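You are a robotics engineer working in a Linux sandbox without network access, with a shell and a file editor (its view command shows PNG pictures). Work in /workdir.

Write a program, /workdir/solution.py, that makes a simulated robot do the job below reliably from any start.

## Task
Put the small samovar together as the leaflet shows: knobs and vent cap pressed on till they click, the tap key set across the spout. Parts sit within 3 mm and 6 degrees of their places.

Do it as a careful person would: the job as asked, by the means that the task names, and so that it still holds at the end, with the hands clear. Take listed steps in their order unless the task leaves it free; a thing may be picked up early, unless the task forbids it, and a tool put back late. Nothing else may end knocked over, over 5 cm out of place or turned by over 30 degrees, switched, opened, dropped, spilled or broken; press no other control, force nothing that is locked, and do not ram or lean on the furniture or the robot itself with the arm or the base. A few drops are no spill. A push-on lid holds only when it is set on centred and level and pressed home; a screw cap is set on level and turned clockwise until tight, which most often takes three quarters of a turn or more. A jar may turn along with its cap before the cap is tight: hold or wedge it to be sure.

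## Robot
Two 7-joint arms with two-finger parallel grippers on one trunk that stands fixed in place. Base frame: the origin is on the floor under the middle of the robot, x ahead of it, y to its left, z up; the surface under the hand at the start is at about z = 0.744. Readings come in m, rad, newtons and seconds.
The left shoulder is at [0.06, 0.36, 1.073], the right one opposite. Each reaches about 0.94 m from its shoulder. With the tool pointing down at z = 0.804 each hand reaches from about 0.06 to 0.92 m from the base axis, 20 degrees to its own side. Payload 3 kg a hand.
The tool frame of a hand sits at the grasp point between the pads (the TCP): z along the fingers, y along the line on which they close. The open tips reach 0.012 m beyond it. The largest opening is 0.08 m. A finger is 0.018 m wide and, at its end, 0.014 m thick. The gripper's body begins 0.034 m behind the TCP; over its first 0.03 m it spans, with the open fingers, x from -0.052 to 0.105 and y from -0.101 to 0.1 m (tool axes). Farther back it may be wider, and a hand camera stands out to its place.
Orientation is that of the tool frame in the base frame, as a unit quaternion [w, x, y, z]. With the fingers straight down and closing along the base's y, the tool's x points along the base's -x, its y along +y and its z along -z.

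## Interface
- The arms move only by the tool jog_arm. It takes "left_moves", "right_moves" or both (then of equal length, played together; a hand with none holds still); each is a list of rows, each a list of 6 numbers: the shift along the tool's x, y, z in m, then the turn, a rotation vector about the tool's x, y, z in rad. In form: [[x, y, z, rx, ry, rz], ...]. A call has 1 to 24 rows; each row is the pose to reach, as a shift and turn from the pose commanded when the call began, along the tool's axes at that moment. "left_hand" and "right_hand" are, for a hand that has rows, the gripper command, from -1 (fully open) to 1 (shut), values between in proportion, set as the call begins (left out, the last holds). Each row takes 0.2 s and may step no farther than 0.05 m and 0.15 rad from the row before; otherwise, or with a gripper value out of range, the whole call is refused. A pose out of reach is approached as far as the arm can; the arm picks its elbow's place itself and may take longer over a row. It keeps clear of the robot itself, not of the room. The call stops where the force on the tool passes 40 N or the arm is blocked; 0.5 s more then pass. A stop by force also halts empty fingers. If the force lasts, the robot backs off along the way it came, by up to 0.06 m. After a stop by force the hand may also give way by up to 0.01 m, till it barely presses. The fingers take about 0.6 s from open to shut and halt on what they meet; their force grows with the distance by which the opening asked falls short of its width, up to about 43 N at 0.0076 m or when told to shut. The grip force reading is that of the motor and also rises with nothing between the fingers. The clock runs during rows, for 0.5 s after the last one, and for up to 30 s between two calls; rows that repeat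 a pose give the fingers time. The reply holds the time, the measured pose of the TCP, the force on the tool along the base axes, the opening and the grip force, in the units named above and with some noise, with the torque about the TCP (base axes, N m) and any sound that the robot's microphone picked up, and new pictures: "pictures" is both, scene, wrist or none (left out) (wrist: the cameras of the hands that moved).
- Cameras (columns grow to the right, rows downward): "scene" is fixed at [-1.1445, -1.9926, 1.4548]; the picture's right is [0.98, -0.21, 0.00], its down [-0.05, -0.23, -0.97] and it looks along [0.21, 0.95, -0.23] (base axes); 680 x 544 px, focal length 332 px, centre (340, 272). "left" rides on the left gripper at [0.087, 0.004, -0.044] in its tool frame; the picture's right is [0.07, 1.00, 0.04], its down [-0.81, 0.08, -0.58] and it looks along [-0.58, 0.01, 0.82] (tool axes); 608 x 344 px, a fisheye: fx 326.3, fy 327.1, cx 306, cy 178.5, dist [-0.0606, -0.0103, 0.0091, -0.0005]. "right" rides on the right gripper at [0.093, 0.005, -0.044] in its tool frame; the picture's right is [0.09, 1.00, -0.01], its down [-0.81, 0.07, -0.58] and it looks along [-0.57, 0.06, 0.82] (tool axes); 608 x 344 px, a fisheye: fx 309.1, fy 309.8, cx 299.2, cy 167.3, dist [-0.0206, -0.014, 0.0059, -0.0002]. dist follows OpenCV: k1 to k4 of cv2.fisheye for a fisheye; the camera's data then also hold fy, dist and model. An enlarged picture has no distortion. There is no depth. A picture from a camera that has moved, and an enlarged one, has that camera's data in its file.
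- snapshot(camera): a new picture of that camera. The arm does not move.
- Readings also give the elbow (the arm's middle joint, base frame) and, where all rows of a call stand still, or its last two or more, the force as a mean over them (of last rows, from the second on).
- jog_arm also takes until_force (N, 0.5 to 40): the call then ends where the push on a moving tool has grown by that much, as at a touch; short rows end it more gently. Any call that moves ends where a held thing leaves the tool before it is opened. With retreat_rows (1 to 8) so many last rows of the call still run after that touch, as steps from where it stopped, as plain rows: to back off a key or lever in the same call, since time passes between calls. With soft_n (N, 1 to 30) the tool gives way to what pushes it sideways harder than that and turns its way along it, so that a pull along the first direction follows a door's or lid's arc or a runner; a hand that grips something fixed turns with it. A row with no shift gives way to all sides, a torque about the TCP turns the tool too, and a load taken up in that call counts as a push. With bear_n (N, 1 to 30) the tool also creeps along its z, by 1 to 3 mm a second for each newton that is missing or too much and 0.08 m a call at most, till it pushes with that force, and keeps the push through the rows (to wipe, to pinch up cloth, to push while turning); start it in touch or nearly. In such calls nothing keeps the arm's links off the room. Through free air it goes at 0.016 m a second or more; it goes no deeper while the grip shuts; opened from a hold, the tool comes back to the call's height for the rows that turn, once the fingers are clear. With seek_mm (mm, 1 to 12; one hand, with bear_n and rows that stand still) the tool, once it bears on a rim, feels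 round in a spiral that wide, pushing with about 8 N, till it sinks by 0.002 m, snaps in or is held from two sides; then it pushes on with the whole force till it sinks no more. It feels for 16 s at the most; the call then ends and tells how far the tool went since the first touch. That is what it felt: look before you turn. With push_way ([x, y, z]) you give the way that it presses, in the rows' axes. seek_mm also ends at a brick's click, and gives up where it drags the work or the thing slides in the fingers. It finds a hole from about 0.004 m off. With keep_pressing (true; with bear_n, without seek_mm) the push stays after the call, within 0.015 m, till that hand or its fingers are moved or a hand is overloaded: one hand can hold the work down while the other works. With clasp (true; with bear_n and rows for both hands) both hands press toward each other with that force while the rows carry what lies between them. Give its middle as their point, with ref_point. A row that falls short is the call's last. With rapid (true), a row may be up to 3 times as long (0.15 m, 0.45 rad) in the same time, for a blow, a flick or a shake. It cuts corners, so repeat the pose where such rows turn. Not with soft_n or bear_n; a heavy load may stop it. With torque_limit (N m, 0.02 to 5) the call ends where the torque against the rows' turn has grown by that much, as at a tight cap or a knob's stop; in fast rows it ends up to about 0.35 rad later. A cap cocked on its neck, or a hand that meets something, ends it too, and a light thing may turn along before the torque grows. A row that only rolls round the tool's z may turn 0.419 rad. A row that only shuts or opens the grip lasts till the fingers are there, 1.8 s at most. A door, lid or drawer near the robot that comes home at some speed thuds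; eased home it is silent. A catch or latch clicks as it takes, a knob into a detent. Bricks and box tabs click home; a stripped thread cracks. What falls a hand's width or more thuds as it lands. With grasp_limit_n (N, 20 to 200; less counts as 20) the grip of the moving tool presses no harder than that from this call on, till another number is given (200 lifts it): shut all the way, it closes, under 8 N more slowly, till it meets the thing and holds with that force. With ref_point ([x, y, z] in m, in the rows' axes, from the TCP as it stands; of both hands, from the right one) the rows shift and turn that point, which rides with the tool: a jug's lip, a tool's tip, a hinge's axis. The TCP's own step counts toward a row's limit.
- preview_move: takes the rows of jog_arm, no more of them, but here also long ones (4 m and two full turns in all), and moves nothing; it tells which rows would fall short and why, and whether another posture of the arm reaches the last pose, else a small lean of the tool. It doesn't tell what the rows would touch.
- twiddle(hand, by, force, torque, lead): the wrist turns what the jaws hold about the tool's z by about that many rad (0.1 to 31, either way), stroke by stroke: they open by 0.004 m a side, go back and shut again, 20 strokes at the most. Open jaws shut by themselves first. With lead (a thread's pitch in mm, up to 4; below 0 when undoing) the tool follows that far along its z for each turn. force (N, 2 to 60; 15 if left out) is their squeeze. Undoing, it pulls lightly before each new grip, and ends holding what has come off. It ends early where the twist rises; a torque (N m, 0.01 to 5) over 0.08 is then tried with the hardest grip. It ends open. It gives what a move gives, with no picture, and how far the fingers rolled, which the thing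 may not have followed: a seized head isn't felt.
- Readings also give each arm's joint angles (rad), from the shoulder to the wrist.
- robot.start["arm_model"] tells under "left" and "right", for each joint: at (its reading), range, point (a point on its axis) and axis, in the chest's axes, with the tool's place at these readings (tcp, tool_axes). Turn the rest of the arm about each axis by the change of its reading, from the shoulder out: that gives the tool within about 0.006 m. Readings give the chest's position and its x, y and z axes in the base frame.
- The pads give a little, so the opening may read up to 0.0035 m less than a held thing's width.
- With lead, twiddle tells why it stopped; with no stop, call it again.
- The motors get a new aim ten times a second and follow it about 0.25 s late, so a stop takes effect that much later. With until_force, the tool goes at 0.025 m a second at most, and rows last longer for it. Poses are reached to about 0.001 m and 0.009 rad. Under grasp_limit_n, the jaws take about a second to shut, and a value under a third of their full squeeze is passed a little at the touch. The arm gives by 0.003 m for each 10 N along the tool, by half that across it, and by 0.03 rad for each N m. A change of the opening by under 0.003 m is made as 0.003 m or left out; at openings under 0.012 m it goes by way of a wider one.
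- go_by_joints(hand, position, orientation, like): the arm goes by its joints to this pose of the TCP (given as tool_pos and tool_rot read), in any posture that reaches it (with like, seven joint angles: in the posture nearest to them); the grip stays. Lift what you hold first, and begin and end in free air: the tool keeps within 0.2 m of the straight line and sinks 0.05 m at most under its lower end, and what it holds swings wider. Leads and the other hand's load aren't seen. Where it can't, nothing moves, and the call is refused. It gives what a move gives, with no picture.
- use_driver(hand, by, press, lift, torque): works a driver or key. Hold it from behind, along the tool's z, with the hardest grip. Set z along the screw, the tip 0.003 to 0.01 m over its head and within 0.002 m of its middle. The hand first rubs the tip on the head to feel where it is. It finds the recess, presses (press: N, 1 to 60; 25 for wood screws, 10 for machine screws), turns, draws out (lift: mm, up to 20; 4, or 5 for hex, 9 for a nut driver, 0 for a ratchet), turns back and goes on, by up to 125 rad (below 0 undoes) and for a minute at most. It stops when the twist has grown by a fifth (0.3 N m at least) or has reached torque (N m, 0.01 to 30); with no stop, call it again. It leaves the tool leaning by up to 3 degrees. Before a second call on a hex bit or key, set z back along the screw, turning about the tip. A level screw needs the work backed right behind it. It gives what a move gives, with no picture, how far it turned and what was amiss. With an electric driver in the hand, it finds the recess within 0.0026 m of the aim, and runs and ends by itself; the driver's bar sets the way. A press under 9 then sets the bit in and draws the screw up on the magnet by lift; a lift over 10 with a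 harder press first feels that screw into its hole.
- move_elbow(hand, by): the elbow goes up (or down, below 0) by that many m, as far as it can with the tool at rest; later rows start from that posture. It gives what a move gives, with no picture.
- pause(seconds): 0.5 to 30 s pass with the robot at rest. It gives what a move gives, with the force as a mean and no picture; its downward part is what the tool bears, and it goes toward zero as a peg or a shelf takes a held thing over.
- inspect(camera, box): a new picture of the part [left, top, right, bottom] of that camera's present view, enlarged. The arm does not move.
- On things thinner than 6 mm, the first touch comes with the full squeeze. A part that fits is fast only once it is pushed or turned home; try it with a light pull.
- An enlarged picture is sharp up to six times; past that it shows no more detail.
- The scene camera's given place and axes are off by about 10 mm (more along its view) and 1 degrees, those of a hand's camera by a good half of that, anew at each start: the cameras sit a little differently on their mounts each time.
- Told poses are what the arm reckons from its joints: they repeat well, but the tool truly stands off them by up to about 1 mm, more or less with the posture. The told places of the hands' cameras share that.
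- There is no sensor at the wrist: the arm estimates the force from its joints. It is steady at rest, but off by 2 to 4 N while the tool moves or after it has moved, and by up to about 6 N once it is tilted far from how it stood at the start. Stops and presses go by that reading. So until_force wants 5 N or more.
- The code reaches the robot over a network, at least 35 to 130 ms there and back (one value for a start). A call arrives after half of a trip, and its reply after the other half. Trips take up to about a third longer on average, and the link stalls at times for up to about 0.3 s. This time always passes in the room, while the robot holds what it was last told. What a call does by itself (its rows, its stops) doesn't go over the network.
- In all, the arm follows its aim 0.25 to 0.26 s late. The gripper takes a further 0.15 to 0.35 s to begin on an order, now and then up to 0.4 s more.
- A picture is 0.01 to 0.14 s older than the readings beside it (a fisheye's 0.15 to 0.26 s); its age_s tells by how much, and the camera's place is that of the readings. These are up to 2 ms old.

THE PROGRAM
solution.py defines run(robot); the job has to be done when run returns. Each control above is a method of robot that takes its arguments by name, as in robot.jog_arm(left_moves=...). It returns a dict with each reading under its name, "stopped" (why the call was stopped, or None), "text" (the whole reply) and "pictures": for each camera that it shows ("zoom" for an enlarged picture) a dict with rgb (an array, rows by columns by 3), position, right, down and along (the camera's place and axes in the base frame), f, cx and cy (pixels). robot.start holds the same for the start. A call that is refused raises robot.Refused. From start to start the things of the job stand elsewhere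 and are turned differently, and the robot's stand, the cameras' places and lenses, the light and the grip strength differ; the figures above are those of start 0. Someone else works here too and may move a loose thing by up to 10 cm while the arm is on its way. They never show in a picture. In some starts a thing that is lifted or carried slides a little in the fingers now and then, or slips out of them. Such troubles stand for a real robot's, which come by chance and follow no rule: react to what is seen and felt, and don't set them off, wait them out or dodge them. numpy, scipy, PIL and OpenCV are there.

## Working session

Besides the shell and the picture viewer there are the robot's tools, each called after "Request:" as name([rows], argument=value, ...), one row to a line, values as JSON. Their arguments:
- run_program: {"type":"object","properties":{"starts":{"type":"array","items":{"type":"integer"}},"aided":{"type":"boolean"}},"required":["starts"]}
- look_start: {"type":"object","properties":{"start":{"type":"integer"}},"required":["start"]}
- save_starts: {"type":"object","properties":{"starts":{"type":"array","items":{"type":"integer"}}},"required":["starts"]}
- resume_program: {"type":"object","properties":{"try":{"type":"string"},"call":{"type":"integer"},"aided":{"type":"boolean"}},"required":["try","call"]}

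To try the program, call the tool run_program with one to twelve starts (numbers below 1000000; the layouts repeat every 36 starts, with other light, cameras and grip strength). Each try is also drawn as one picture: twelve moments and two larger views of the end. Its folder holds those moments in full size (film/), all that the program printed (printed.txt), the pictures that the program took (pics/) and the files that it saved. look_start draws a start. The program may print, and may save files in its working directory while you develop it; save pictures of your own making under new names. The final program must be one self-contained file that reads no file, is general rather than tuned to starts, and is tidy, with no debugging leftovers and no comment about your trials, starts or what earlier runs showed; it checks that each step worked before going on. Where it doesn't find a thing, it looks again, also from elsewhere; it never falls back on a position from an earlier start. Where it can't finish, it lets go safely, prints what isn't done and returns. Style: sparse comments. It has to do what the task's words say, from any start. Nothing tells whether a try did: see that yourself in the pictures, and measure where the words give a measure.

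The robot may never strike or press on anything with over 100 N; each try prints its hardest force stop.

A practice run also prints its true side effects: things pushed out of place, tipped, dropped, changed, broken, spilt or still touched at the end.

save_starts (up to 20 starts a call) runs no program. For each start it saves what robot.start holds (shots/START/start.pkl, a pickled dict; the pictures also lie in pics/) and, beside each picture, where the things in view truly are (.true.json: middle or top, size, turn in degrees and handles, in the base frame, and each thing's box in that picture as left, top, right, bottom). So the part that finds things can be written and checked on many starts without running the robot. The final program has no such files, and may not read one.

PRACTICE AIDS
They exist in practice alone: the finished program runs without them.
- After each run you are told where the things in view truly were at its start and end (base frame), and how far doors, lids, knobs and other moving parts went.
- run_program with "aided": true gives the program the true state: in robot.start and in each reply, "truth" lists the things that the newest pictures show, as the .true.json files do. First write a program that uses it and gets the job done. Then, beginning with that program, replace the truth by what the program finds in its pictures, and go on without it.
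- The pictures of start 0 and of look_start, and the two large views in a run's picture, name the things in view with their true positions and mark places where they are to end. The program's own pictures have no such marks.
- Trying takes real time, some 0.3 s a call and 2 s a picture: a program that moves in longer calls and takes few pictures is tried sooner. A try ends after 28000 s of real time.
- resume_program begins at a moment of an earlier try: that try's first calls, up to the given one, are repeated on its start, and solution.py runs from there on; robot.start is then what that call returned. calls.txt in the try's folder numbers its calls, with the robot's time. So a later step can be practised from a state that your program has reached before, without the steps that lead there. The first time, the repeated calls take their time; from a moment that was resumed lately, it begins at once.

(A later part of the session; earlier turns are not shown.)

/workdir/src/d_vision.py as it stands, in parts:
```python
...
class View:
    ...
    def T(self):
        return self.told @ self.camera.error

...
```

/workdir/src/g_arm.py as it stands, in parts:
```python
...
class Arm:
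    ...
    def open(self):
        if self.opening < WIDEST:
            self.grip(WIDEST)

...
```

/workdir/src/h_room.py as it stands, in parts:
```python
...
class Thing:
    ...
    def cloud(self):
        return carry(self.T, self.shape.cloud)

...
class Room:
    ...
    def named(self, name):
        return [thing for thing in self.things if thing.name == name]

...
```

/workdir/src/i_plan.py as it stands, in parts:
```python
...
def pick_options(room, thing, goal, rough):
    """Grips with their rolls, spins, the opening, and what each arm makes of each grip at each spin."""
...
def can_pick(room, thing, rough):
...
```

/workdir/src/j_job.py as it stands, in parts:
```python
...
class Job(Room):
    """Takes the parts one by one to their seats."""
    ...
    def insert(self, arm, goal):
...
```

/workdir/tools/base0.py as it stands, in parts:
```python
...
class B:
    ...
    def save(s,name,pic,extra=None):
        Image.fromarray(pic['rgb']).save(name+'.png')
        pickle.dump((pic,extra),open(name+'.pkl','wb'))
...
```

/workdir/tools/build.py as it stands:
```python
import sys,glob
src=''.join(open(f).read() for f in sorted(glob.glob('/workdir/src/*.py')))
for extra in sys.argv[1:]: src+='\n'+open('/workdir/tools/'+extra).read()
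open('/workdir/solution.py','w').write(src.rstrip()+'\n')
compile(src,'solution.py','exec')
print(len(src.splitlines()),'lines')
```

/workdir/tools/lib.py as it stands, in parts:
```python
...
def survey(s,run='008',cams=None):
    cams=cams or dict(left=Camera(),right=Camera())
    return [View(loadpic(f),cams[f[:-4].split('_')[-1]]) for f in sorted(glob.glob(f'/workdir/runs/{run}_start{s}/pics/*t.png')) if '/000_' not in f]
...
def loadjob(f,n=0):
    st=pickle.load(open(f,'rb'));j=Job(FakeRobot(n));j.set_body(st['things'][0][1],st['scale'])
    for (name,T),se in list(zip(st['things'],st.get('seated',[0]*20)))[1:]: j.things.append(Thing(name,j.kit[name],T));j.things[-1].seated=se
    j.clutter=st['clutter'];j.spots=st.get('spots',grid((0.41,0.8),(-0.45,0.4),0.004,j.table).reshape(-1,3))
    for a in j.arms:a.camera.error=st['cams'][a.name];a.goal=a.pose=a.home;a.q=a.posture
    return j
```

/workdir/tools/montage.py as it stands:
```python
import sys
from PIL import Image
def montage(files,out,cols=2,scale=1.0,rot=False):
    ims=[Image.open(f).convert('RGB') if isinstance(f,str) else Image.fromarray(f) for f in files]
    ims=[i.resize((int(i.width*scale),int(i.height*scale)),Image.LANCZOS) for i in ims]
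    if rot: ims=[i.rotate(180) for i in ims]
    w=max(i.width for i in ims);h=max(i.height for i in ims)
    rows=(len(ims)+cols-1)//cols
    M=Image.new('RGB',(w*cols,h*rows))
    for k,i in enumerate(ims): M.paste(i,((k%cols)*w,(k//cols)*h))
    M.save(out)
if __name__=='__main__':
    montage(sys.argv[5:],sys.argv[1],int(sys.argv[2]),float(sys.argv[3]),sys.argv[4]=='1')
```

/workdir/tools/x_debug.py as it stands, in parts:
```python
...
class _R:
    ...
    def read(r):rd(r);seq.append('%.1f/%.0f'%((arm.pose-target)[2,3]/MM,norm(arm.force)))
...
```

View /workdir/view/b.png

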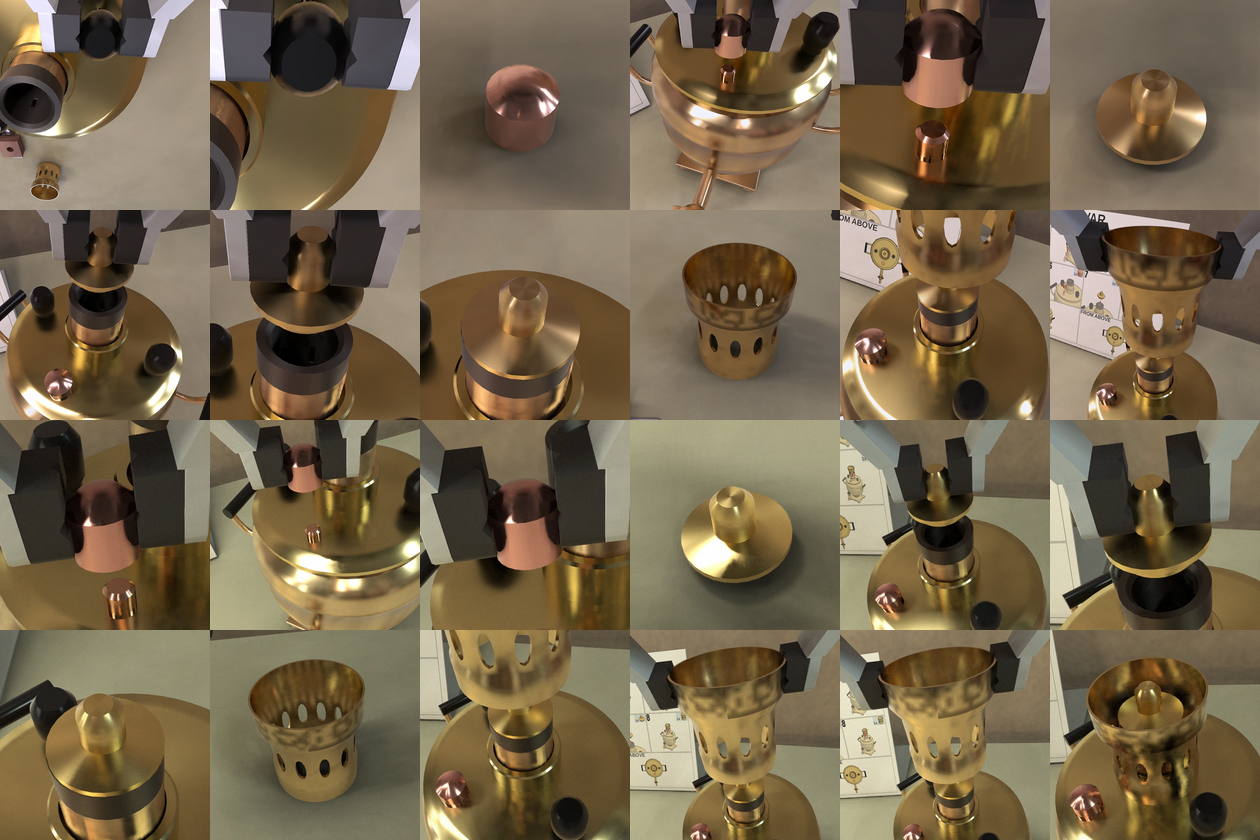

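Request:
run_program(starts=[1003,1109,1010,1032,1045,1200])

```text
start 1003: the program ran to its end; ended at 764 s after 347 calls; force stops 0; side effects: none; picture: runs/054_start1003/film.png
truly, at the start (base frame, m): trefoil tap key middle [0.427, -0.231, 0.766], turned -179.0 degrees; charcoal basket middle [0.507, 0.398, 0.77], turned -140.0 degrees; samovar lid ring middle [0.695, 0.322, 0.752], turned -179.0 degrees; chimney damper middle [0.53, 0.253, 0.75], turned -76.0 degrees; pierced crown middle [0.759, -0.189, 0.77], turned 165.0 degrees; black lid knob middle [0.403, -0.093, 0.746], turned 16.0 degrees; black lid knob middle [0.557, -0.312, 0.746], turned 82.0 degrees; copper vent cap middle [0.755, 0.2, 0.745], turned 117.0 degrees; samovar body middle [0.696, 0.047, 0.853], turned -90.0 degrees; small samovar leaflet middle [0.926, 0.239, 0.864], turned -85.0 degrees
truly, at the end (base frame, m): trefoil tap key middle [0.608, 0.048, 0.847], turned 90.0 degrees; charcoal basket middle [0.735, 0.047, 0.949], turned -176.0 degrees; samovar lid ring middle [0.734, 0.047, 0.936], turned -90.0 degrees; chimney damper middle [0.735, 0.047, 0.988], turned -87.0 degrees; pierced crown middle [0.734, 0.048, 0.968], turned 179.0 degrees; black lid knob middle [0.734, 0.097, 0.946], turned 75.0 degrees; black lid knob middle [0.734, -0.003, 0.946], turned -108.0 degrees; copper vent cap middle [0.684, 0.047, 0.943], turned 175.0 degrees
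key: it is not in the fingers
The samovar is put together.

start 1109: the program ran to its end; ended at 689 s after 333 calls; force stops 0; side effects: none; picture: runs/054_start1109/film.png
truly, at the start (base frame, m): trefoil tap key middle [0.861, -0.305, 0.762], turned -116.0 degrees; charcoal basket middle [0.414, -0.276, 0.765], turned 20.0 degrees; samovar lid ring middle [0.717, 0.201, 0.749], turned -37.0 degrees; chimney damper middle [0.684, 0.329, 0.747], turned -94.0 degrees; pierced crown middle [0.505, 0.162, 0.765], turned -48.0 degrees; black lid knob middle [0.59, 0.159, 0.744], turned 174.0 degrees; black lid knob middle [0.684, -0.244, 0.744], turned 9.0 degrees; copper vent cap middle [0.572, 0.053, 0.742], turned -70.0 degrees; samovar body middle [0.685, -0.078, 0.842], turned -69.0 degrees
truly, at the end (base frame, m): trefoil tap key middle [0.609, -0.107, 0.837], turned -69.0 degrees; charcoal basket middle [0.718, -0.065, 0.932], turned 36.0 degrees; samovar lid ring middle [0.718, -0.064, 0.919], turned -69.0 degrees; chimney damper middle [0.717, -0.065, 0.968], turned -136.0 degrees; pierced crown middle [0.719, -0.065, 0.948], turned -72.0 degrees; black lid knob middle [0.735, -0.108, 0.929], turned -70.0 degrees; black lid knob middle [0.702, -0.021, 0.929], turned 141.0 degrees; copper vent cap middle [0.675, -0.081, 0.925], turned -50.0 degrees
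damper: it is not in the fingers
The samovar is put together.

start 1010: the program ran to its end; ended at 629 s after 312 calls; force stops 0; side effects: none; picture: runs/054_start1010/film.png
truly, at the start (base frame, m): trefoil tap key middle [0.714, -0.232, 0.774], turned -89.0 degrees; charcoal basket middle [0.423, 0.017, 0.777], turned -121.0 degrees; samovar lid ring middle [0.654, 0.22, 0.761], turned -60.0 degrees; chimney damper middle [0.462, 0.205, 0.759], turned -7.0 degrees; pierced crown middle [0.875, -0.275, 0.777], turned -52.0 degrees; black lid knob middle [0.608, -0.259, 0.756], turned 122.0 degrees; black lid knob middle [0.393, -0.122, 0.756], turned -116.0 degrees; copper vent cap middle [0.677, 0.333, 0.755], turned -132.0 degrees; small samovar leaflet middle [0.877, 0.338, 0.884], turned -86.0 degrees; samovar body middle [0.696, -0.074, 0.852], turned -38.0 degrees
truly, at the end (base frame, m): trefoil tap key middle [0.647, -0.134, 0.846], turned -38.0 degrees; charcoal basket middle [0.717, -0.047, 0.938], turned -99.0 degrees; samovar lid ring middle [0.717, -0.047, 0.926], turned -40.0 degrees; chimney damper middle [0.717, -0.047, 0.972], turned -45.0 degrees; pierced crown middle [0.717, -0.047, 0.954], turned -32.0 degrees; black lid knob middle [0.751, -0.076, 0.935], turned -98.0 degrees; black lid knob middle [0.682, -0.018, 0.935], turned 111.0 degrees; copper vent cap middle [0.687, -0.081, 0.931], turned -105.0 degrees
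The samovar is put together.

start 1032: the program ran to its end; ended at 1079 s after 466 calls; force stops 0; side effects: none; picture: runs/054_start1032/film.png
truly, at the start (base frame, m): trefoil tap key middle [0.663, -0.161, 0.76], turned 132.0 degrees; charcoal basket middle [0.92, -0.247, 0.764], turned 35.0 degrees; samovar lid ring middle [0.66, 0.276, 0.747], turned -83.0 degrees; chimney damper middle [0.484, 0.13, 0.745], turned -42.0 degrees; pierced crown middle [0.477, 0.239, 0.764], turned -177.0 degrees; black lid knob middle [0.688, 0.39, 0.741], turned -68.0 degrees; black lid knob middle [0.652, 0.183, 0.741], turned 167.0 degrees; copper vent cap middle [0.767, -0.227, 0.74], turned -131.0 degrees
truly, at the end (base frame, m): trefoil tap key middle [0.528, 0.045, 0.839], turned 72.0 degrees; charcoal basket middle [0.644, 0.008, 0.937], turned 47.0 degrees; samovar lid ring middle [0.645, 0.009, 0.924], turned -107.0 degrees; chimney damper middle [0.644, 0.009, 0.975], turned -29.0 degrees; pierced crown middle [0.645, 0.01, 0.955], turned 166.0 degrees; black lid knob middle [0.659, 0.055, 0.934], turned 103.0 degrees; black lid knob middle [0.63, -0.038, 0.934], turned -122.0 degrees; copper vent cap middle [0.598, 0.023, 0.931], turned -148.0 degrees
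body: no way was found to fetch it
body: no way was found to fetch it
body: no way was found to fetch it
basket: no way was found to fetch it
basket: no way was found to fetch it
basket: no way was found to fetch it
basket: no way was found to fetch it
The samovar is put together.

start 1045: the program ran to its end; ended at 703 s after 365 calls; force stops 0; side effects: none; picture: runs/054_start1045/film.png
truly, at the start (base frame, m): trefoil tap key middle [0.633, -0.156, 0.777], turned 146.0 degrees; charcoal basket middle [0.481, 0.071, 0.781], turned -19.0 degrees; samovar lid ring middle [0.636, 0.422, 0.764], turned -124.0 degrees; chimney damper middle [0.493, 0.327, 0.762], turned 98.0 degrees; pierced crown middle [0.755, -0.313, 0.781], turned -123.0 degrees; black lid knob middle [0.747, -0.124, 0.759], turned -164.0 degrees; black lid knob middle [0.514, -0.173, 0.759], turned 102.0 degrees; copper vent cap middle [0.716, 0.262, 0.757], turned 27.0 degrees; samovar body middle [0.72, 0.04, 0.861], turned -55.0 degrees; small samovar leaflet middle [0.931, 0.353, 0.89], turned -83.0 degrees
truly, at the end (base frame, m): trefoil tap key middle [0.65, -0.007, 0.855], turned -55.0 degrees; charcoal basket middle [0.751, 0.061, 0.953], turned -7.0 degrees; samovar lid ring middle [0.75, 0.061, 0.941], turned -56.0 degrees; chimney damper middle [0.752, 0.062, 0.991], turned 73.0 degrees; pierced crown middle [0.749, 0.061, 0.971], turned -88.0 degrees; black lid knob middle [0.777, 0.021, 0.95], turned -85.0 degrees; black lid knob middle [0.723, 0.101, 0.95], turned 94.0 degrees; copper vent cap middle [0.71, 0.034, 0.947], turned 77.0 degrees
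basket: it is no longer where it was
The samovar is put together.

start 1200: the program ran to its end; ended at 743 s after 335 calls; force stops 0; side effects: none; picture: runs/054_start1200/film.png
truly, at the start (base frame, m): trefoil tap key middle [0.513, -0.131, 0.776], turned 89.0 degrees; charcoal basket middle [0.737, 0.124, 0.779], turned 87.0 degrees; samovar lid ring middle [0.645, 0.28, 0.764], turned -98.0 degrees; chimney damper middle [0.651, -0.419, 0.762], turned -88.0 degrees; pierced crown middle [0.439, -0.092, 0.779], turned -49.0 degrees; black lid knob middle [0.635, -0.303, 0.758], turned -161.0 degrees; black lid knob middle [0.483, 0.065, 0.758], turned -48.0 degrees; copper vent cap middle [0.644, 0.411, 0.757], turned -117.0 degrees; samovar body middle [0.61, 0.0, 0.854], turned -44.0 degrees; small samovar leaflet middle [0.939, 0.265, 0.89], turned -88.0 degrees
truly, at the end (base frame, m): trefoil tap key middle [0.556, -0.057, 0.849], turned -44.0 degrees; charcoal basket middle [0.635, 0.025, 0.941], turned 164.0 degrees; samovar lid ring middle [0.635, 0.025, 0.929], turned -43.0 degrees; chimney damper middle [0.634, 0.025, 0.976], turned -53.0 degrees; pierced crown middle [0.635, 0.025, 0.957], turned -33.0 degrees; black lid knob middle [0.602, 0.056, 0.938], turned 137.0 degrees; black lid knob middle [0.667, -0.006, 0.938], turned -62.0 degrees; copper vent cap middle [0.604, -0.008, 0.935], turned -99.0 degrees
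The samovar is put together.
```

```bash
cd /workdir && cat > tools/seq.py <<'EOF'
import sys,glob,cv2
sys.path.insert(0,'/workdir/tools')
from montage import montage
from PIL import Image
import numpy as np
ims=[]
for spec in sys.argv[2:]:
    d,a,b=spec.split(':')
    fs=sorted(glob.glob(f'/workdir/runs/{d}/pics/*.png'),key=lambda f:int(f.split('/')[-1].split('_')[0]))
    for f in fs[int(a):int(b)]:
        im=np.array(Image.open(f).convert('RGB').resize((200,200),Image.LANCZOS).rotate(180))
        cv2.putText(im,f.split('/')[-1][:-4],(2,14),0,0.45,(0,255,255),1)
        ims.append(im)
montage(ims,sys.argv[1],7)
EOF
for d in 1003 1109 1032; do echo $d; ls runs/054_start$d/pics/*.png | sed 's/.*\///; s/.png//' | sort -n | awk '{ if ($0 !~ /zoom/) printf "[%d]%s ", NR-1, $0 } END {print " total", NR}'; grep -n snapshot runs/054_start$d/calls.txt | cut -d: -f2 | cut -d' ' -f1,2 | tr '\n' ';'; echo; done; head -c 600 runs/054_start1003/printed.txt; ls runs/054_start1003
```

```text
1003
[0]000_left [1]000_right [2]000_scene [3]006_left [4]010_left [5]014_left [6]019_right [7]023_right [8]027_right [31]142_left [32]145_left [33]148_left [34]154_right [35]157_right [36]160_right  total 72
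5 9.9;8 13.5;11 17.9;15 26.8;18 30.6;21 35.0;112 277.4;115 281.0;118 285.4;123 296.1;126 299.8;129 304.1;
1109
[0]000_left [1]000_right [2]000_scene [3]006_left [4]010_left [5]014_left [6]019_right [7]023_right [8]027_right [52]297_left [53]300_left [54]303_left [55]309_right [56]312_right [57]315_right  total 71
5 10.5;8 14.1;11 18.3;15 27.1;18 30.8;21 35.0;255 545.1;258 548.9;261 553.1;266 564.4;269 568.0;272 572.2;
1032
[0]000_left [1]000_right [2]000_scene [3]006_left [4]009_left [5]013_left [6]018_right [7]022_right [8]026_right [29]125_left [30]128_left [31]131_left [32]137_right [33]140_right [34]143_right [36]152_left [37]155_left [38]158_left [39]164_right [40]167_right [41]170_right [43]180_left [44]183_left [45]186_left [46]192_right [47]195_right [48]198_right [54]234_left [55]237_left [56]240_left [57]246_right [58]249_right [59]253_right [61]261_left [62]264_left [63]267_left [64]272_right [65]275_right [66]279_right [68]288_left [69]291_left [70]294_left [71]299_right [72]302_right [73]306_right [75]314_left [76]317_left [77]320_left [78]325_right [79]328_right [80]331_right  total 107
5 7.3;8 10.8;11 15.0;15 23.7;18 27.4;21 31.4;97 259.3;100 262.8;103 267.1;108 277.4;111 280.9;114 285.2;121 328.4;124 331.9;127 336.2;132 346.7;135 350.8;138 355.1;146 406.1;149 409.6;152 413.9;157 424.9;160 428.4;163 432.7;196 497.2;199 500.7;202 504.8;208 516.6;211 520.1;214 524.3;221 567.5;224 571.0;227 575.1;232 585.4;235 590.2;238 594.4;246 646.0;249 649.5;252 653.8;257 665.1;260 668.6;263 672.9;270 716.1;273 719.6;276 723.8;281 734.2;284 737.7;287 741.8;
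key: it is not in the fingers
The samovar is put together.
calls.txt
film
film.png
pics
printed.txt
solution.py
```

```bash
cd /workdir && python tools/seq.py view/b.png 054_start1003:27:31 054_start1003:37:40 054_start1109:48:52 054_start1109:58:61 && sed -n '92,111p' runs/054_start1003/calls.txt | tr '\n' ';'; echo; sed -n '234,254p' runs/054_start1109/calls.txt | tr '\n' ';'; python - <<'EOF'
import sys
sys.path.insert(0,'/workdir/tools')
from montage import montage
from PIL import Image
import numpy as np
fs=['054_start1003/pics/019_right','054_start1003/pics/154_right','054_start1032/pics/022_right','054_start1032/pics/026_right','054_start1032/pics/302_right','054_start1032/pics/331_right']
montage([np.array(Image.open('/workdir/runs/'+f+'.png').convert('RGB').rotate(180)) for f in fs],'/workdir/view/a.png',2)
EOF
```

```text
92 234.5 s jog_arm;93 235.9 s jog_arm;94 241.4 s jog_arm;95 245.8 s jog_arm;96 246.9 s pause;97 247.0 s inspect;98 249.2 s jog_arm;99 251.9 s jog_arm;100 253.3 s jog_arm;101 254.3 s jog_arm;102 256.5 s jog_arm;103 257.6 s pause;104 262.9 s jog_arm;105 264.6 s jog_arm;106 265.7 s pause;107 265.8 s inspect;108 271.8 s jog_arm;109 273.7 s go_by_joints;110 276.2 s jog_arm;111 277.3 s pause;
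234 497.5 s jog_arm;235 502.9 s jog_arm;236 506.5 s jog_arm;237 507.6 s pause;238 507.6 s inspect;239 509.0 s jog_arm;240 511.8 s jog_arm;241 512.6 s jog_arm;242 513.4 s jog_arm;243 514.7 s jog_arm;244 515.9 s jog_arm;245 521.5 s jog_arm;246 526.1 s jog_arm;247 531.3 s jog_arm;248 533.3 s jog_arm;249 534.4 s pause;250 534.5 s inspect;251 540.0 s jog_arm;252 541.5 s jog_arm;253 544.0 s jog_arm;254 545.1 s pause;
```

View /workdir/view/b.png

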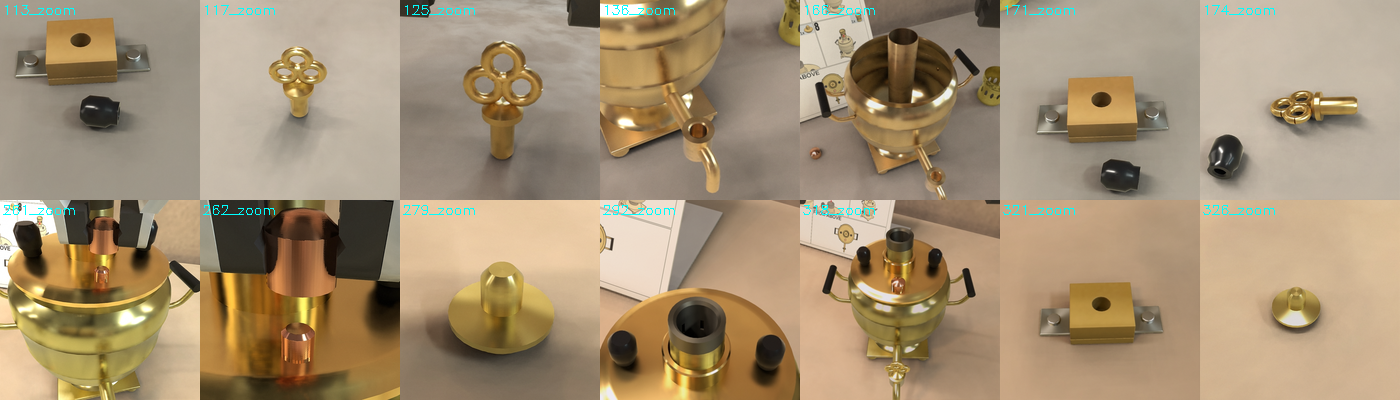

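View /workdir/view/a.png

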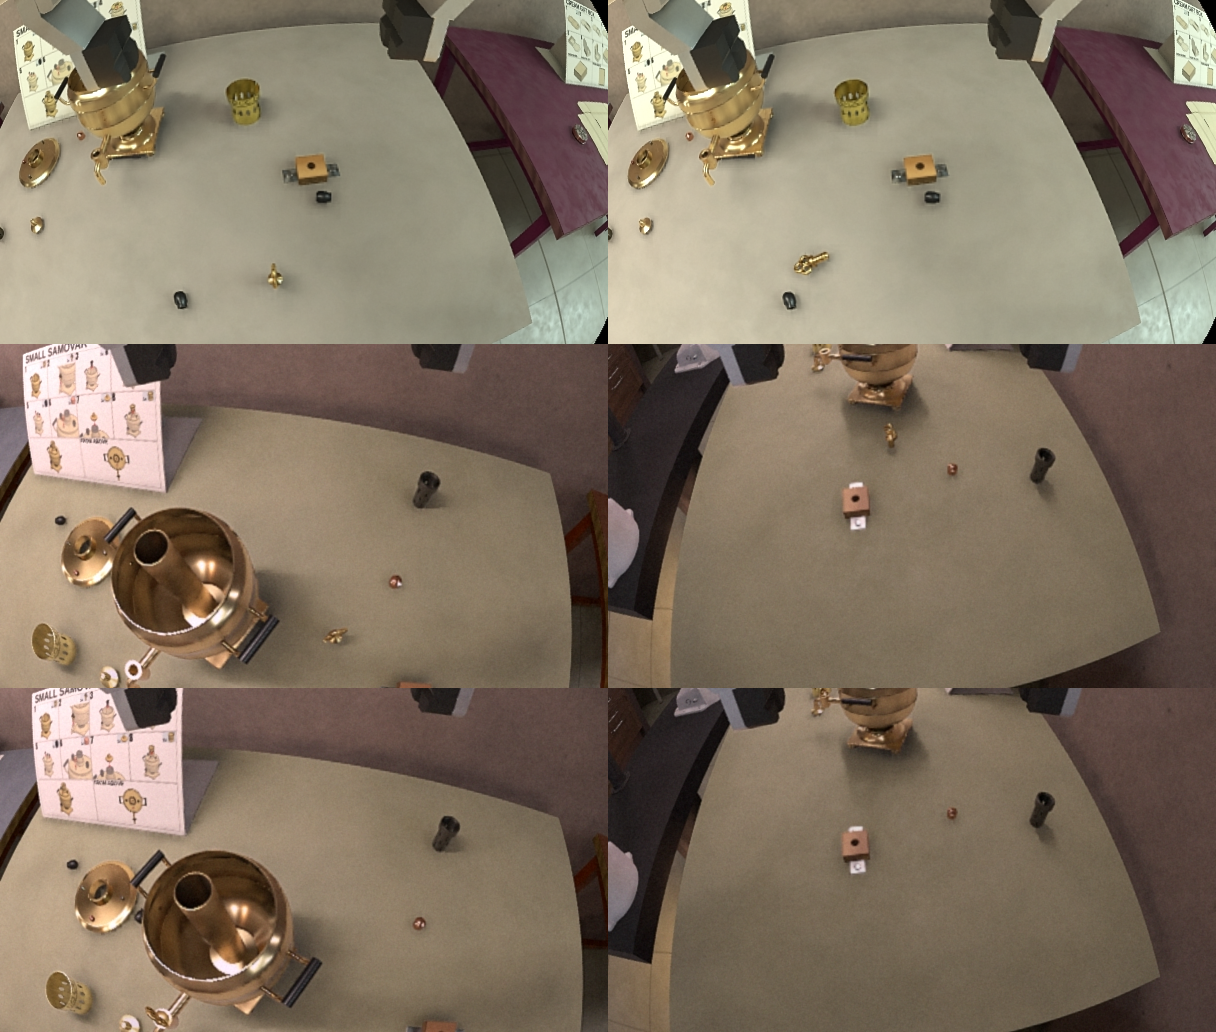

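```bash
cd /workdir && cat tools/x_debug.py | cut -c1-200 | head -70; python tools/seq.py view/b.png 054_start1032:19:29 054_start1032:49:54 054_start1032:81:87
```

```text
import pickle as _pk, time as _tm, traceback as _tb
from PIL import Image as _Im
np.set_printoptions(precision=4,suppress=True,linewidth=200)
_L=open('log.txt','w');_S=dict(n=0,job=None,truth=None,call=0,t=0)
def log(*a): print('[%d %.0fs]'%(_S['call'],_S['t']),*a,file=_L,flush=True)
def _d(A,B):
    return 'd=%s r=%s'%(np.round((B[:3,3]-A[:3,3])*1000,1),np.round(rotvec(B[:3,:3]@A[:3,:3].T)/DEG,1))
class _R:
    def __init__(s,r):
        s.r=r;s.start=r.start;s.Refused=r.Refused
        if r.start['time_s']>1:
            for n in('left','right'):
                w,x,y,z=r.start[n+'_tool_rot'];R=Rotation.from_quat([x,y,z,w]).as_matrix();up=max(0,1.15-r.start[n+'_tool_pos'][2])
                r.jog_arm(**{n+'_moves':[list(R.T@UP*up*k/12)+[0,0,0] for k in range(1,13)],n+'_hand':-1})
            for n,sd in(('left',1),('right',-1)):
                q=np.array(r.start['arm_model'][n]['at'])
                a=r.go_by_joints(hand=n,position=[0.39,0.4*sd,1.15],orientation=[0,0,1,0],like=[0,-0.7,0,2.5,0,1.36,0])
            s.start={**r.start,**r.pause(seconds=1),'pictures':{n:r.snapshot(camera=n)['pictures'][n] for n in('left','right')}}
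    def __getattr__(s,n):
        def f(**k):
            r=getattr(s.r,n)(**k);_S['call']+=1;_S['t']=r.get('time_s',_S['t'])
            extra=[l for l in r['text'].splitlines() if not l.startswith(('left_','right_','time_s','chest','truth','stops so far')) and 'joints allow a turn' not in l]
            extra=[l.split('; the commanded')[0].replace('the force on the tool changed by as much as was asked','TOUCH').replace(' hand out of reach, approached as far as the arm can','SHORT') for l 
            if n not in('snapshot','inspect') and (extra or n=='go_by_joints' or 'bear_n' in k or k.get('until_force',12)!=12 or 'grasp_limit_n' in k):
                h=k.get('hand','left' if 'left_moves' in k else 'right')
                log('   ',n[:3],h[0],' '.join('%s=%s'%(a[:5],b) for a,b in k.items() if a in('until_force','bear_n','seek_mm','grasp_limit_n','soft_n')),r[h+'_tool_pos'],'F',r[h+'_force'],'w',r[h+'_gr
            return r
        return f
_loc=locate
def locate(shape,guesses,views,radius,doubt,level=True,axes=np.eye(3),others=(),**k):
    T,s=_loc(shape,guesses,views,radius,doubt,level,axes,others,**k)
    who=_tb.extract_stack()[-2].name
    if who not in('identify','sighting','fitted'):
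        name=[n for n,x in _S['job'].kit.items() if x.lathes[0] is shape.lathes[0]][0];v=views[0];_S['n']+=1
        log('  fit%03d'%_S['n'],who,name,'sup %.2f'%s,_d(guesses[0],T))
        im=v.rgb.copy();t=Trace(shape,T,v,others)
        for q,o in zip(t.uv,t.weight):cv2.circle(im,tuple(np.round(q*16).astype(int)),14,(0,255,0) if o==1 else (0,200,255),-1,cv2.LINE_AA,4)
        _Im.fromarray(im).save('fit%03d.jpg'%_S['n'],quality=90)
    return T,s
_pm=plan_step
def plan_step(room,loose,seats):
    t=_tm.process_time();thing,p=_pm(room,loose,seats)
    if seats or not p:log('  plan',thing.name,thing.middle,'->',p and p.goal[:3,3],p and p.rough,p and '%s cost %.1f lean %.0f/%.0f'%(p.arm.name,p.cost,angle((thing.T@p.grip)[:3,2],-UP)/DEG,angle((p.g
    return thing,p
def _wrap(cls,n,show=lambda s,r:''):
    f=getattr(cls,n)
    def g(s,*a,**k):
        try:r=f(s,*a,**k)
        except Failed as e: log(n,'FAILED',e);raise
        if show(s,r) is not None:log(n,*[x for x in a if isinstance(x,str)],show(s,r))
        return r
    setattr(cls,n,g)
def _state(s,name):
    _pk.dump(dict(things=[(t.name,t.T) for t in s.things],seated=[t.seated for t in s.things],scale=s.body.shape.scale,cams={a.name:a.camera.error for a in s.arms},clutter=s.clutter,spots=s.spots),ope
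def _stock(s,r):
    _state(s,'state.pkl' if not _S.get('st') else 'state%d.pkl'%_S['call']);_S['st']=1
    return ' '.join('%s %.2f'%(t.name,t.score) for t in s.things)
_press=Job.press
def press(s,arm,target):
    seq=[];rd=arm.read
    def read(r):rd(r);seq.append('%.1f/%.0f'%((arm.pose-target)[2,3]/MM,norm(arm.force)))
    arm.read=read;z=(arm.pose-target)[2,3]/MM
    r=_press(s,arm,target);del arm.read;log('  pressed',r,'%.1f'%z,*seq);return r
Job.press=press
_wrap(Job,'tow_body');_wrap(Job,'hand_over');_wrap(Job,'swivel');_wrap(Job,'follow_body',lambda s,r:'%s lid %s'%(r,[round(heading((inv(s.body.T)@t.T)[:,0])/DEG,1) for t in s.named('lid')]));_wrap(Job,
_init=Job.__init__
def _i(s,r):_init(s,r);_S['job']=s
Job.__init__=_i
_asm=Job.assemble
def _a(s):
```

View /workdir/view/b.png

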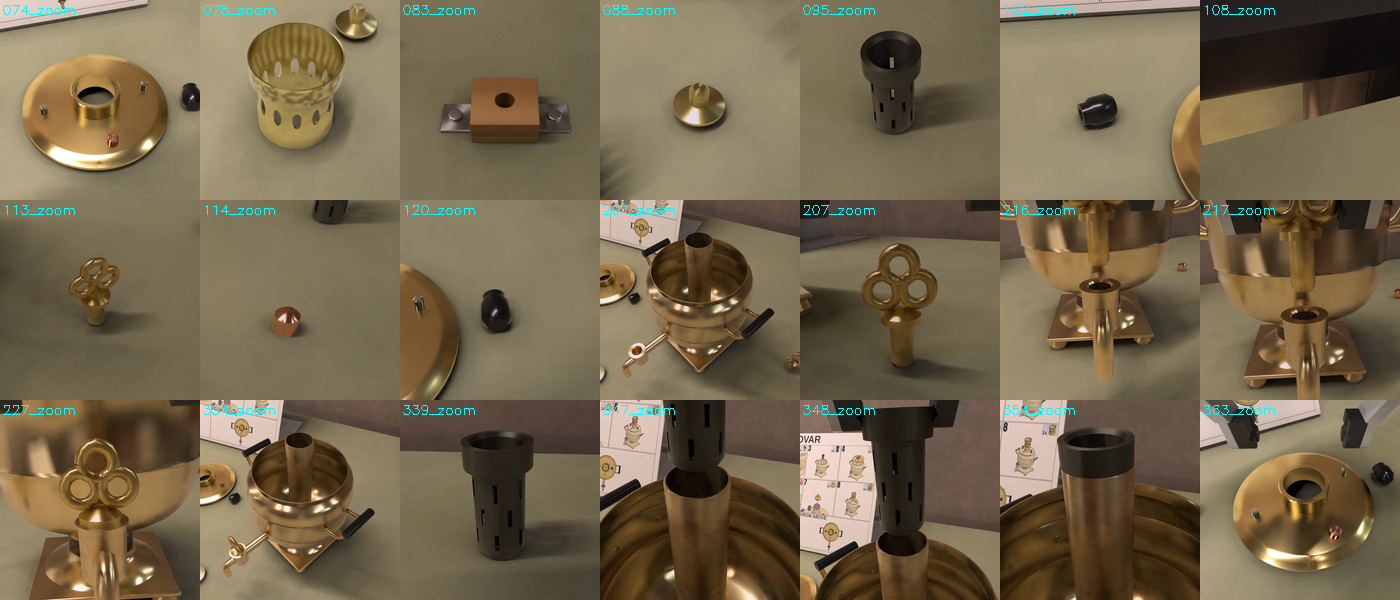

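```bash
cd /workdir && cat > tools/x_early.py <<'EOF'
def _fit(s,name,attempt): raise RuntimeError('early end')
Job.fit=_fit
EOF
python tools/build.py x_debug.py x_early.py; sed -n 1,60p tools/lib.py | cut -c1-180
```

```text
2301 lines
import pickle,glob,sys,json,time,os
for _f in sorted(glob.glob('/workdir/src/*.py')): exec(compile(open(_f).read(),_f,'exec'))
from PIL import Image
sys.path.insert(0,'/workdir/tools')
from montage import montage
np.set_printoptions(precision=4,suppress=True,linewidth=160)
def loadpic(f):
    p=json.load(open(f[:-4]+'.json'));p['rgb']=np.array(Image.open(f).convert('RGB'))
    if 'dist' in p:p['dist']=np.array(p['dist'])
    return p
def draw(v,items,k=1,others=()):
    im=cv2.resize(v.rgb,None,fx=k,fy=k,interpolation=cv2.INTER_CUBIC)
    for shape,T in items:
        t=Trace(shape,T,v,others)
        for q,o in zip(t.uv,t.weight):
            cv2.circle(im,tuple(np.round(((q+0.5)*k-0.5)*16).astype(int)),14,(0,255,0) if o==1 else (0,200,255),-1,cv2.LINE_AA,4)
    return im
def truth(s):
    seen={}
    for c in ['scene','left','right']:
        for t in json.load(open(f'/workdir/shots/{s}/pics/000_{c}.true.json'))['things']: seen[(t['name'],tuple(t['centre']))]=t
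    return list(seen.values())
def survey(s,run='008',cams=None):
    cams=cams or dict(left=Camera(),right=Camera())
    return [View(loadpic(f),cams[f[:-4].split('_')[-1]]) for f in sorted(glob.glob(f'/workdir/runs/{run}_start{s}/pics/*t.png')) if '/000_' not in f]
def body_truth(s):
    b=[t for t in truth(s) if t['name']=='samovar body'][0];sc=b['size'][2]/0.2181;h=(b['yaw']-90)*DEG
    return np.array(b['centre'][:2])-0.037*sc*np.array([np.cos(h),np.sin(h)]),h,sc,b['foot_top_z'][0]
class FakeRobot:
    def __init__(s,n): s.start=pickle.load(open(f'/workdir/shots/{n}/start.pkl','rb'))
def loadjob(f,n=0):
    st=pickle.load(open(f,'rb'));j=Job(FakeRobot(n));j.set_body(st['things'][0][1],st['scale'])
    for (name,T),se in list(zip(st['things'],st.get('seated',[0]*20)))[1:]: j.things.append(Thing(name,j.kit[name],T));j.things[-1].seated=se
    j.clutter=st['clutter'];j.spots=st.get('spots',grid((0.41,0.8),(-0.45,0.4),0.004,j.table).reshape(-1,3))
    for a in j.arms:a.camera.error=st['cams'][a.name];a.goal=a.pose=a.home;a.q=a.posture
    return j
```

Request:
run_program(starts=[1032], aided=true)

```text
start 1032: the program ran to its end; ended at 446 s after 169 calls; force stops 0; side effects: none; picture: runs/055_start1032/film.png
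truly, at the start (base frame, m): trefoil tap key middle [0.663, -0.161, 0.76], turned 132.0 degrees; charcoal basket middle [0.92, -0.247, 0.764], turned 35.0 degrees; samovar lid ring middle [0.66, 0.276, 0.747], turned -83.0 degrees; chimney damper middle [0.484, 0.13, 0.745], turned -42.0 degrees; pierced crown middle [0.477, 0.239, 0.764], turned -177.0 degrees; black lid knob middle [0.688, 0.39, 0.741], turned -68.0 degrees; black lid knob middle [0.652, 0.183, 0.741], turned 167.0 degrees; copper vent cap middle [0.767, -0.227, 0.74], turned -131.0 degrees
truly, at the end (base frame, m): trefoil tap key middle [0.663, -0.161, 0.76], turned 132.0 degrees; charcoal basket middle [0.92, -0.247, 0.764], turned 35.0 degrees; samovar lid ring middle [0.66, 0.276, 0.747], turned -83.0 degrees; chimney damper middle [0.484, 0.13, 0.745], turned -42.0 degrees; pierced crown middle [0.477, 0.239, 0.764], turned -177.0 degrees; black lid knob middle [0.688, 0.39, 0.741], turned -68.0 degrees; black lid knob middle [0.652, 0.183, 0.741], turned 167.0 degrees; copper vent cap middle [0.767, -0.227, 0.74], turned -131.0 degrees
body: no way was found to fetch it
body: no way was found to fetch it
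body: no way was found to fetch it
CRASH
Stopped: early end. Not done: key, basket, lid, knob, knob, cap, damper, crown.
```

```bash
cd /workdir && python tools/build.py && ls runs/055_start1032/*.pkl && cat > tools/t60.py <<'EOF'
exec(open('/workdir/tools/lib.py').read())
ims=[]
for f in sorted(glob.glob('/workdir/runs/055_start1032/state*.pkl'))[:3]:
    j=loadjob(f)
    b=j.named('basket')[0]
    print(f,b.middle,j.body.T[:3,3],'clutter near',cKDTree(j.clutter).query(b.middle)[0])
    im=np.zeros((400,440,3),np.uint8)
    def P(p): return (int(220-p[1]*330),int(400-(p[0]-0.1)*330))
    for p in j.clutter: cv2.circle(im,P(p),0,(255,int(np.clip((p[2]-j.table)*800,0,255)),0),-1)
    for t in j.things:
        for p in t.cloud[::5]: cv2.circle(im,P(p),0,(0,200,255),-1)
    ims.append(im)
    for rough in (0,1):
        h,r,first,o,c=pick_options(j,b,b.T,rough)
        print(rough,len(h),np.isfinite(c).sum((1,2)),c.min(),can_pick(j,b,rough))
montage(ims,'/workdir/view/a.png',3)
EOF
python tools/t60.py; sed -n 200,216p src/h_room.py; cat src/f_kin.py | sed -n 1,143p
```

```text
2217 lines
runs/055_start1032/end.pkl
runs/055_start1032/state.pkl
runs/055_start1032/state118.pkl
runs/055_start1032/state142.pkl
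runs/055_start1032/state167.pkl
runs/055_start1032/state94.pkl
/workdir/runs/055_start1032/state.pkl [ 0.919  -0.2471  0.7645] [0.6436 0.0076 0.7325] clutter near 0.03408078746501547
0 7 [0 0] inf False
1 35 [0 0] inf False
/workdir/runs/055_start1032/state118.pkl [ 0.919  -0.2471  0.7645] [0.6436 0.0078 0.7325] clutter near 0.033023923346113364
0 7 [0 0] inf False
1 35 [0 0] inf False
/workdir/runs/055_start1032/state142.pkl [ 0.919  -0.2471  0.7645] [0.6436 0.0076 0.7325] clutter near 0.033286670807342204
0 7 [0 0] inf False
1 35 [0 0] inf False
        paths = np.concatenate([arm.chain.paths(start, poses[0][None], *way) for way in ways])
        onward = np.tile(stroke(*poses), (len(ways), 1, 1, 1))
        out, back = paths[:, :-8], np.concatenate([paths[:, -9:], onward], 1)
        tracks, room = arm.chain.follow(q, out)
        good = room.min(1) > np.clip(room[:, 0] - 0.01, -0.3, 0.05 * slack)
        for swing in SWINGS if len(poses) > 1 else (0,):
            if not good.any():
                break
            chosen = np.flatnonzero(good)
            turned = np.array([arm.chain.swung(q, swing) if swing else q for q in tracks[chosen, -1]])
            for k, like, track, room in zip(chosen, turned, *arm.chain.follow(turned, back[chosen])):
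                if room.min() > 0.05 * slack and self.links_clear(arm, track, obstacles, slack):
                    good[k] = (self.links_clear(arm, tracks[k], obstacles, slack)
                               and obstacles.passable(paths[k], opening, load, margin))
                    if good[k]:
                        return Route(paths[k], like if swing else None, track[-1])
        return None
# ---------------------------------------------------------------- arms

CROSSING = slice(8, 31)


class Chain:
    """An arm's kinematics, for many postures at once."""

    def __init__(self, model, chest):
        self.points = carry(chest, model["point"])
        self.axes = unit(np.array(model["axis"])) @ chest[:3, :3].T
        self.tool = chest @ frame(model["tcp"], rot(rotvec(np.array(model["tool_axes"]).T)))
        self.zero = np.array(model["at"])
        self.low, self.high = np.array(model["range"]).T
        self.shoulder = self.points[0]
        self.side = np.sign(self.shoulder[1])
        self.skews = [np.cross(np.eye(3), axis) for axis in self.axes]

    def forward(self, q):
        """Tool poses, and the joints' points and axes."""
        R, p = np.tile(np.eye(3), (len(q), 1, 1)), np.zeros((len(q), 3))
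        P, A = np.empty((2, len(q), 7, 3))
        for j, K in enumerate(self.skews):
            P[:, j], A[:, j] = R @ self.points[j] + p, R @ self.axes[j]
            t = (q[:, j] - self.zero[j])[:, None, None]
            R = R @ (np.eye(3) + np.sin(t) * K + (1 - np.cos(t)) * (K @ K))
            p = P[:, j] - R @ self.points[j]
        T = np.tile(np.eye(4), (len(q), 1, 1))
        T[:, :3, :3], T[:, :3, 3] = R, p
        return T @ self.tool, P, A

    def follow(self, q, paths):
        """The joint angles along each path of poses, and how much room they keep (rad)."""
        q = np.array(np.broadcast_to(q, (len(paths), 7)))
        track, room = [], []
        for goal in paths.swapaxes(0, 1):
            before = q
            for _ in range(3):
                T, P, A = self.forward(q)
                E = goal[:, :3, :3] @ T[:, :3, :3].swapaxes(1, 2)
                twist = (E - E.swapaxes(1, 2))[:, [2, 0, 1], [1, 2, 0]] / 2
                miss = np.c_[goal[:, :3, 3] - T[:, :3, 3], twist]
                J = np.concatenate([np.cross(A, T[:, None, :3, 3] - P), A], 2)
                step = J @ np.linalg.solve(J.swapaxes(1, 2) @ J + 1e-5 * np.eye(6), miss[..., None])
                q = q + np.clip(step[..., 0], -0.4, 0.4)
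            limits = np.minimum(q - self.low, self.high - q).min(1)
            lost = (norm(miss) > 0.004) | (np.abs(q - before).max(1) > 0.7)
            room.append(np.where(lost, -1, np.minimum(limits, q[:, 3] - STRAIGHT_ELBOW)))
            track.append(q)
        return np.stack(track, 1), np.stack(room, 1)

    def swung(self, q, by):
        """The posture with the same tool pose and the elbow swung round the line to the wrist."""
        T = self.forward(q[None])[0]
        for _ in range(8):
            _, P, A = (x[0] for x in self.forward(q[None]))
            free = np.linalg.svd(np.c_[np.cross(A, T[0, :3, 3] - P), A].T)[2][-1]
            round_line = np.cross(unit(P[5] - P[0]), P[3] - P[0])
            rate = free[:3] @ np.cross(A[:3], P[3] - P[:3]) @ round_line / (round_line @ round_line)
            q = self.follow(q + free * np.clip(by / 8 / rate, -0.4, 0.4), T[None])[0][0, 0]
        return q

    def spheres(self, q):
        """Centres and radii of spheres that cover the links."""
        T, P, A = self.forward(q)
        wrist, elbow, bulge = P[:, 5], P[:, 3], -self.side * A[:, 5]
        back = A[:, 4] * np.sign(((elbow - wrist) * A[:, 4]).sum(1))[:, None]
        balls = [(T[:, :3, 3] - d * T[:, :3, 2], 0.047) for d in (0.135, 0.16, 0.19, 0.22, 0.245)]
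        balls += [(wrist + d * bulge, 0.057) for d in (-0.01, 0.025, 0.055, 0.08)]
        balls += [((wrist + balls[3][0]) / 2, 0.05)]
        balls += [(wrist + d * back + 0.08 * bulge, 0.038) for d in (0.06, 0.1, 0.14)]
        balls += [(wrist + 0.18 * back + 0.04 * bulge, 0.055)]
        balls += [(wrist + d * back, 0.062) for d in (0.22, 0.27, 0.32)]
        balls += [(elbow + d * A[:, 3], 0.07) for d in (-0.05, 0.05)]
        balls += [(elbow + t * (P[:, 0] - elbow), 0.1) for t in (0.4, 0.7, 1)]
        return np.stack([c for c, _ in balls], 1), np.array([r for _, r in balls])

    def stance(self, T):
        """Poses as position, lean and a heading that doesn't wrap within the wrist's range."""
        z = T[..., :3, 2]
        lean = unit(np.cross(-UP, z)) * np.arccos(np.clip(-z[..., 2:], -1, 1))
        x = Rotation.from_rotvec(-lean).apply(-T[..., :3, 0])
        middle = heading((T[..., :3, 3] - 0.2 * z - self.shoulder).T) - self.side * np.pi / 4
        turn = middle + wrap(heading(x.T) - middle)
        return np.concatenate([T[..., :3, 3], lean, turn[..., None]], -1)

    def paths(self, start, goals, height, draw_in=0.0):
        """Paths that rise, cross over at a height (or one for each step) and come down."""
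        b = self.stance(goals)
        a = np.broadcast_to(self.stance(start), b.shape)
        tops = []
        for end, z in zip((a, b), np.atleast_1d(height)[[0, -1]]):
            top = end.copy()
            top[:, 2] = np.maximum(top[:, 2], z)
            inward = unit(self.shoulder[:2] - top[:, :2])
            top[:, :2] += inward * draw_in * (top[:, 2:3] - end[:, 2:3])
            tops.append(top)
        s = np.concatenate([np.linspace(a, tops[0], 8, endpoint=False, axis=1),
                            np.linspace(tops[0], tops[1], 22, endpoint=False, axis=1),
                            np.linspace(tops[1], b, 9, axis=1)], 1)
        if np.ndim(height):
            s[:, CROSSING, 2] = height
        flat = s.reshape(-1, 7)
        T = np.tile(np.eye(4), (len(flat), 1, 1))
        turned = Rotation.from_rotvec(flat[:, 3:6]) * Rotation.from_rotvec(flat[:, 6:] * UP)
        T[:, :3, :3], T[:, :3, 3] = turned.as_matrix() @ DOWN, flat[:, :3]
        return T.reshape(len(b), -1, 4, 4)


def hand_boxes(opening):
    """Boxes that cover the hand, margins included, as (centre, half size) in the tool frame."""
    y = opening / MM / 2
    fingers = [(-9.5, 9.5, y, y + 15, -7, 10.5), (-7.5, 7.5, y, y + 15, -7, 12.5),
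               (-11, 11, y + 4, y + 22, -20, -6), (-12, 12, y + 10, y + 28, -34, -18)]
    boxes = fingers + [(a, b, -d, -c, e, f) for a, b, c, d, e, f in fingers] + [
        (-20, 20, -106, 106, -60, -32.5), (-25, 25, -107, 107, -140, -45),
        (-36, 36, -95, 95, -140, -75), (-55, -25, -20, 20, -90, -44),
        (68, 112, -20, 20, -90, -42), (25, 75, -10, 10, -105, -66)]
    boxes = np.array(boxes).reshape(-1, 3, 2) * MM
    return boxes.mean(2), (boxes[..., 1] - boxes[..., 0]) / 2


def hand_corners(opening):
    centre, half = hand_boxes(opening)
    signs = np.array([(a, b, c) for a in (-1, 1) for b in (-1, 1) for c in (-1, 1)])
    return centre[:, None] + half[:, None] * signs


FINGERTIPS = hand_corners(0)[:2].reshape(-1, 3)


class Fingers:
    """The fingers, as something that hides a held part from the camera."""

    def __init__(self, opening):
        self.centre, self.half = (boxes[:8] for boxes in hand_boxes(opening))

    def hides(self, X, eye):
        ray = (eye - X)[:, None] + 1e-12
        a, b = ((self.centre + s * self.half - X[:, None]) / ray for s in (-1, 1))
        return (np.maximum(a, b).min(2) > np.minimum(a, b).max(2).clip(0)).any(1)
```

View /workdir/view/a.png

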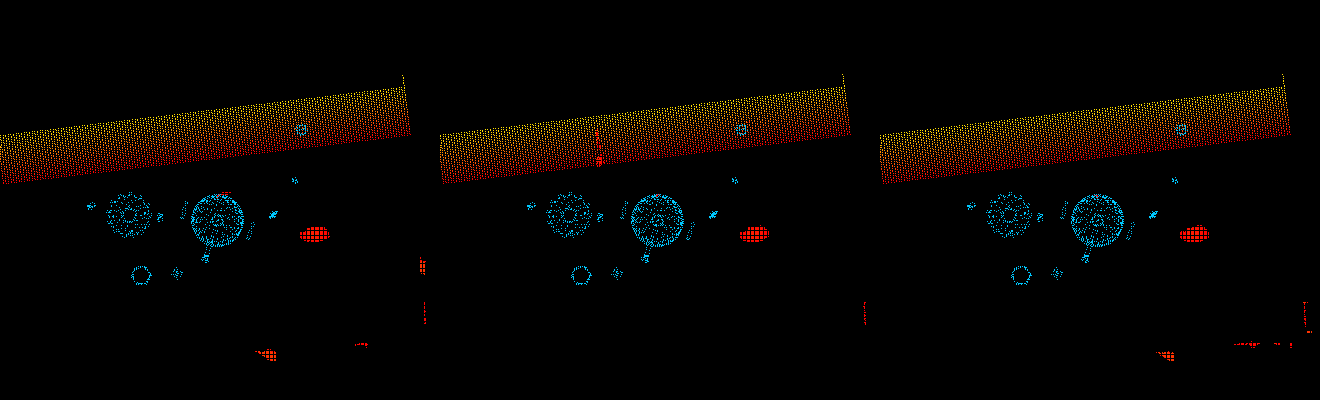

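```bash
cd /workdir && cat > tools/t61.py <<'EOF'
exec(open('/workdir/tools/lib.py').read())
j=loadjob('/workdir/runs/055_start1032/state.pkl')
views=survey(1032,'055',{a.name:a.camera for a in j.arms})[:6]
_lp=leaflet_points
def leaflet_points(cells,blocked,low,views):
    far = cells[:, 0, 0] > 0.66
    x, y = cells[far, 0, 0][blocked[far].argmax(0)], cells[0, :, 1]
    print(np.c_[y,x,blocked[far].any(0)][::12].round(2).tolist())
    Image.fromarray((np.dstack([blocked,low,low])[::-1,::-1]*255).astype(np.uint8)).save('/workdir/view/a.png')
    return _lp(cells,blocked,low,views)
j.survey(views)
EOF
python tools/t61.py; ls runs/*/state*.pkl | wc -l; nproc
```

```text
[[-0.66, 0.66, 1.0], [-0.61, 0.66, 1.0], [-0.56, 0.66, 0.0], [-0.52, 0.66, 0.0], [-0.47, 0.66, 0.0], [-0.42, 0.66, 0.0], [-0.37, 0.66, 0.0], [-0.32, 0.66, 0.0], [-0.28, 0.66, 0.0], [-0.23, 0.66, 0.0], [-0.18, 0.66, 0.0], [-0.13, 0.66, 0.0], [-0.08, 0.66, 0.0], [-0.04, 0.66, 0.0], [0.01, 0.66, 0.0], [0.06, 0.66, 0.0], [0.11, 0.66, 0.0], [0.16, 0.66, 0.0], [0.2, 0.81, 1.0], [0.25, 0.8, 1.0], [0.3, 0.8, 1.0], [0.35, 0.79, 1.0], [0.4, 0.78, 1.0], [0.44, 0.78, 1.0], [0.49, 0.77, 1.0], [0.54, 0.77, 1.0], [0.59, 0.76, 1.0], [0.64, 0.66, 1.0]]
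474
2
```

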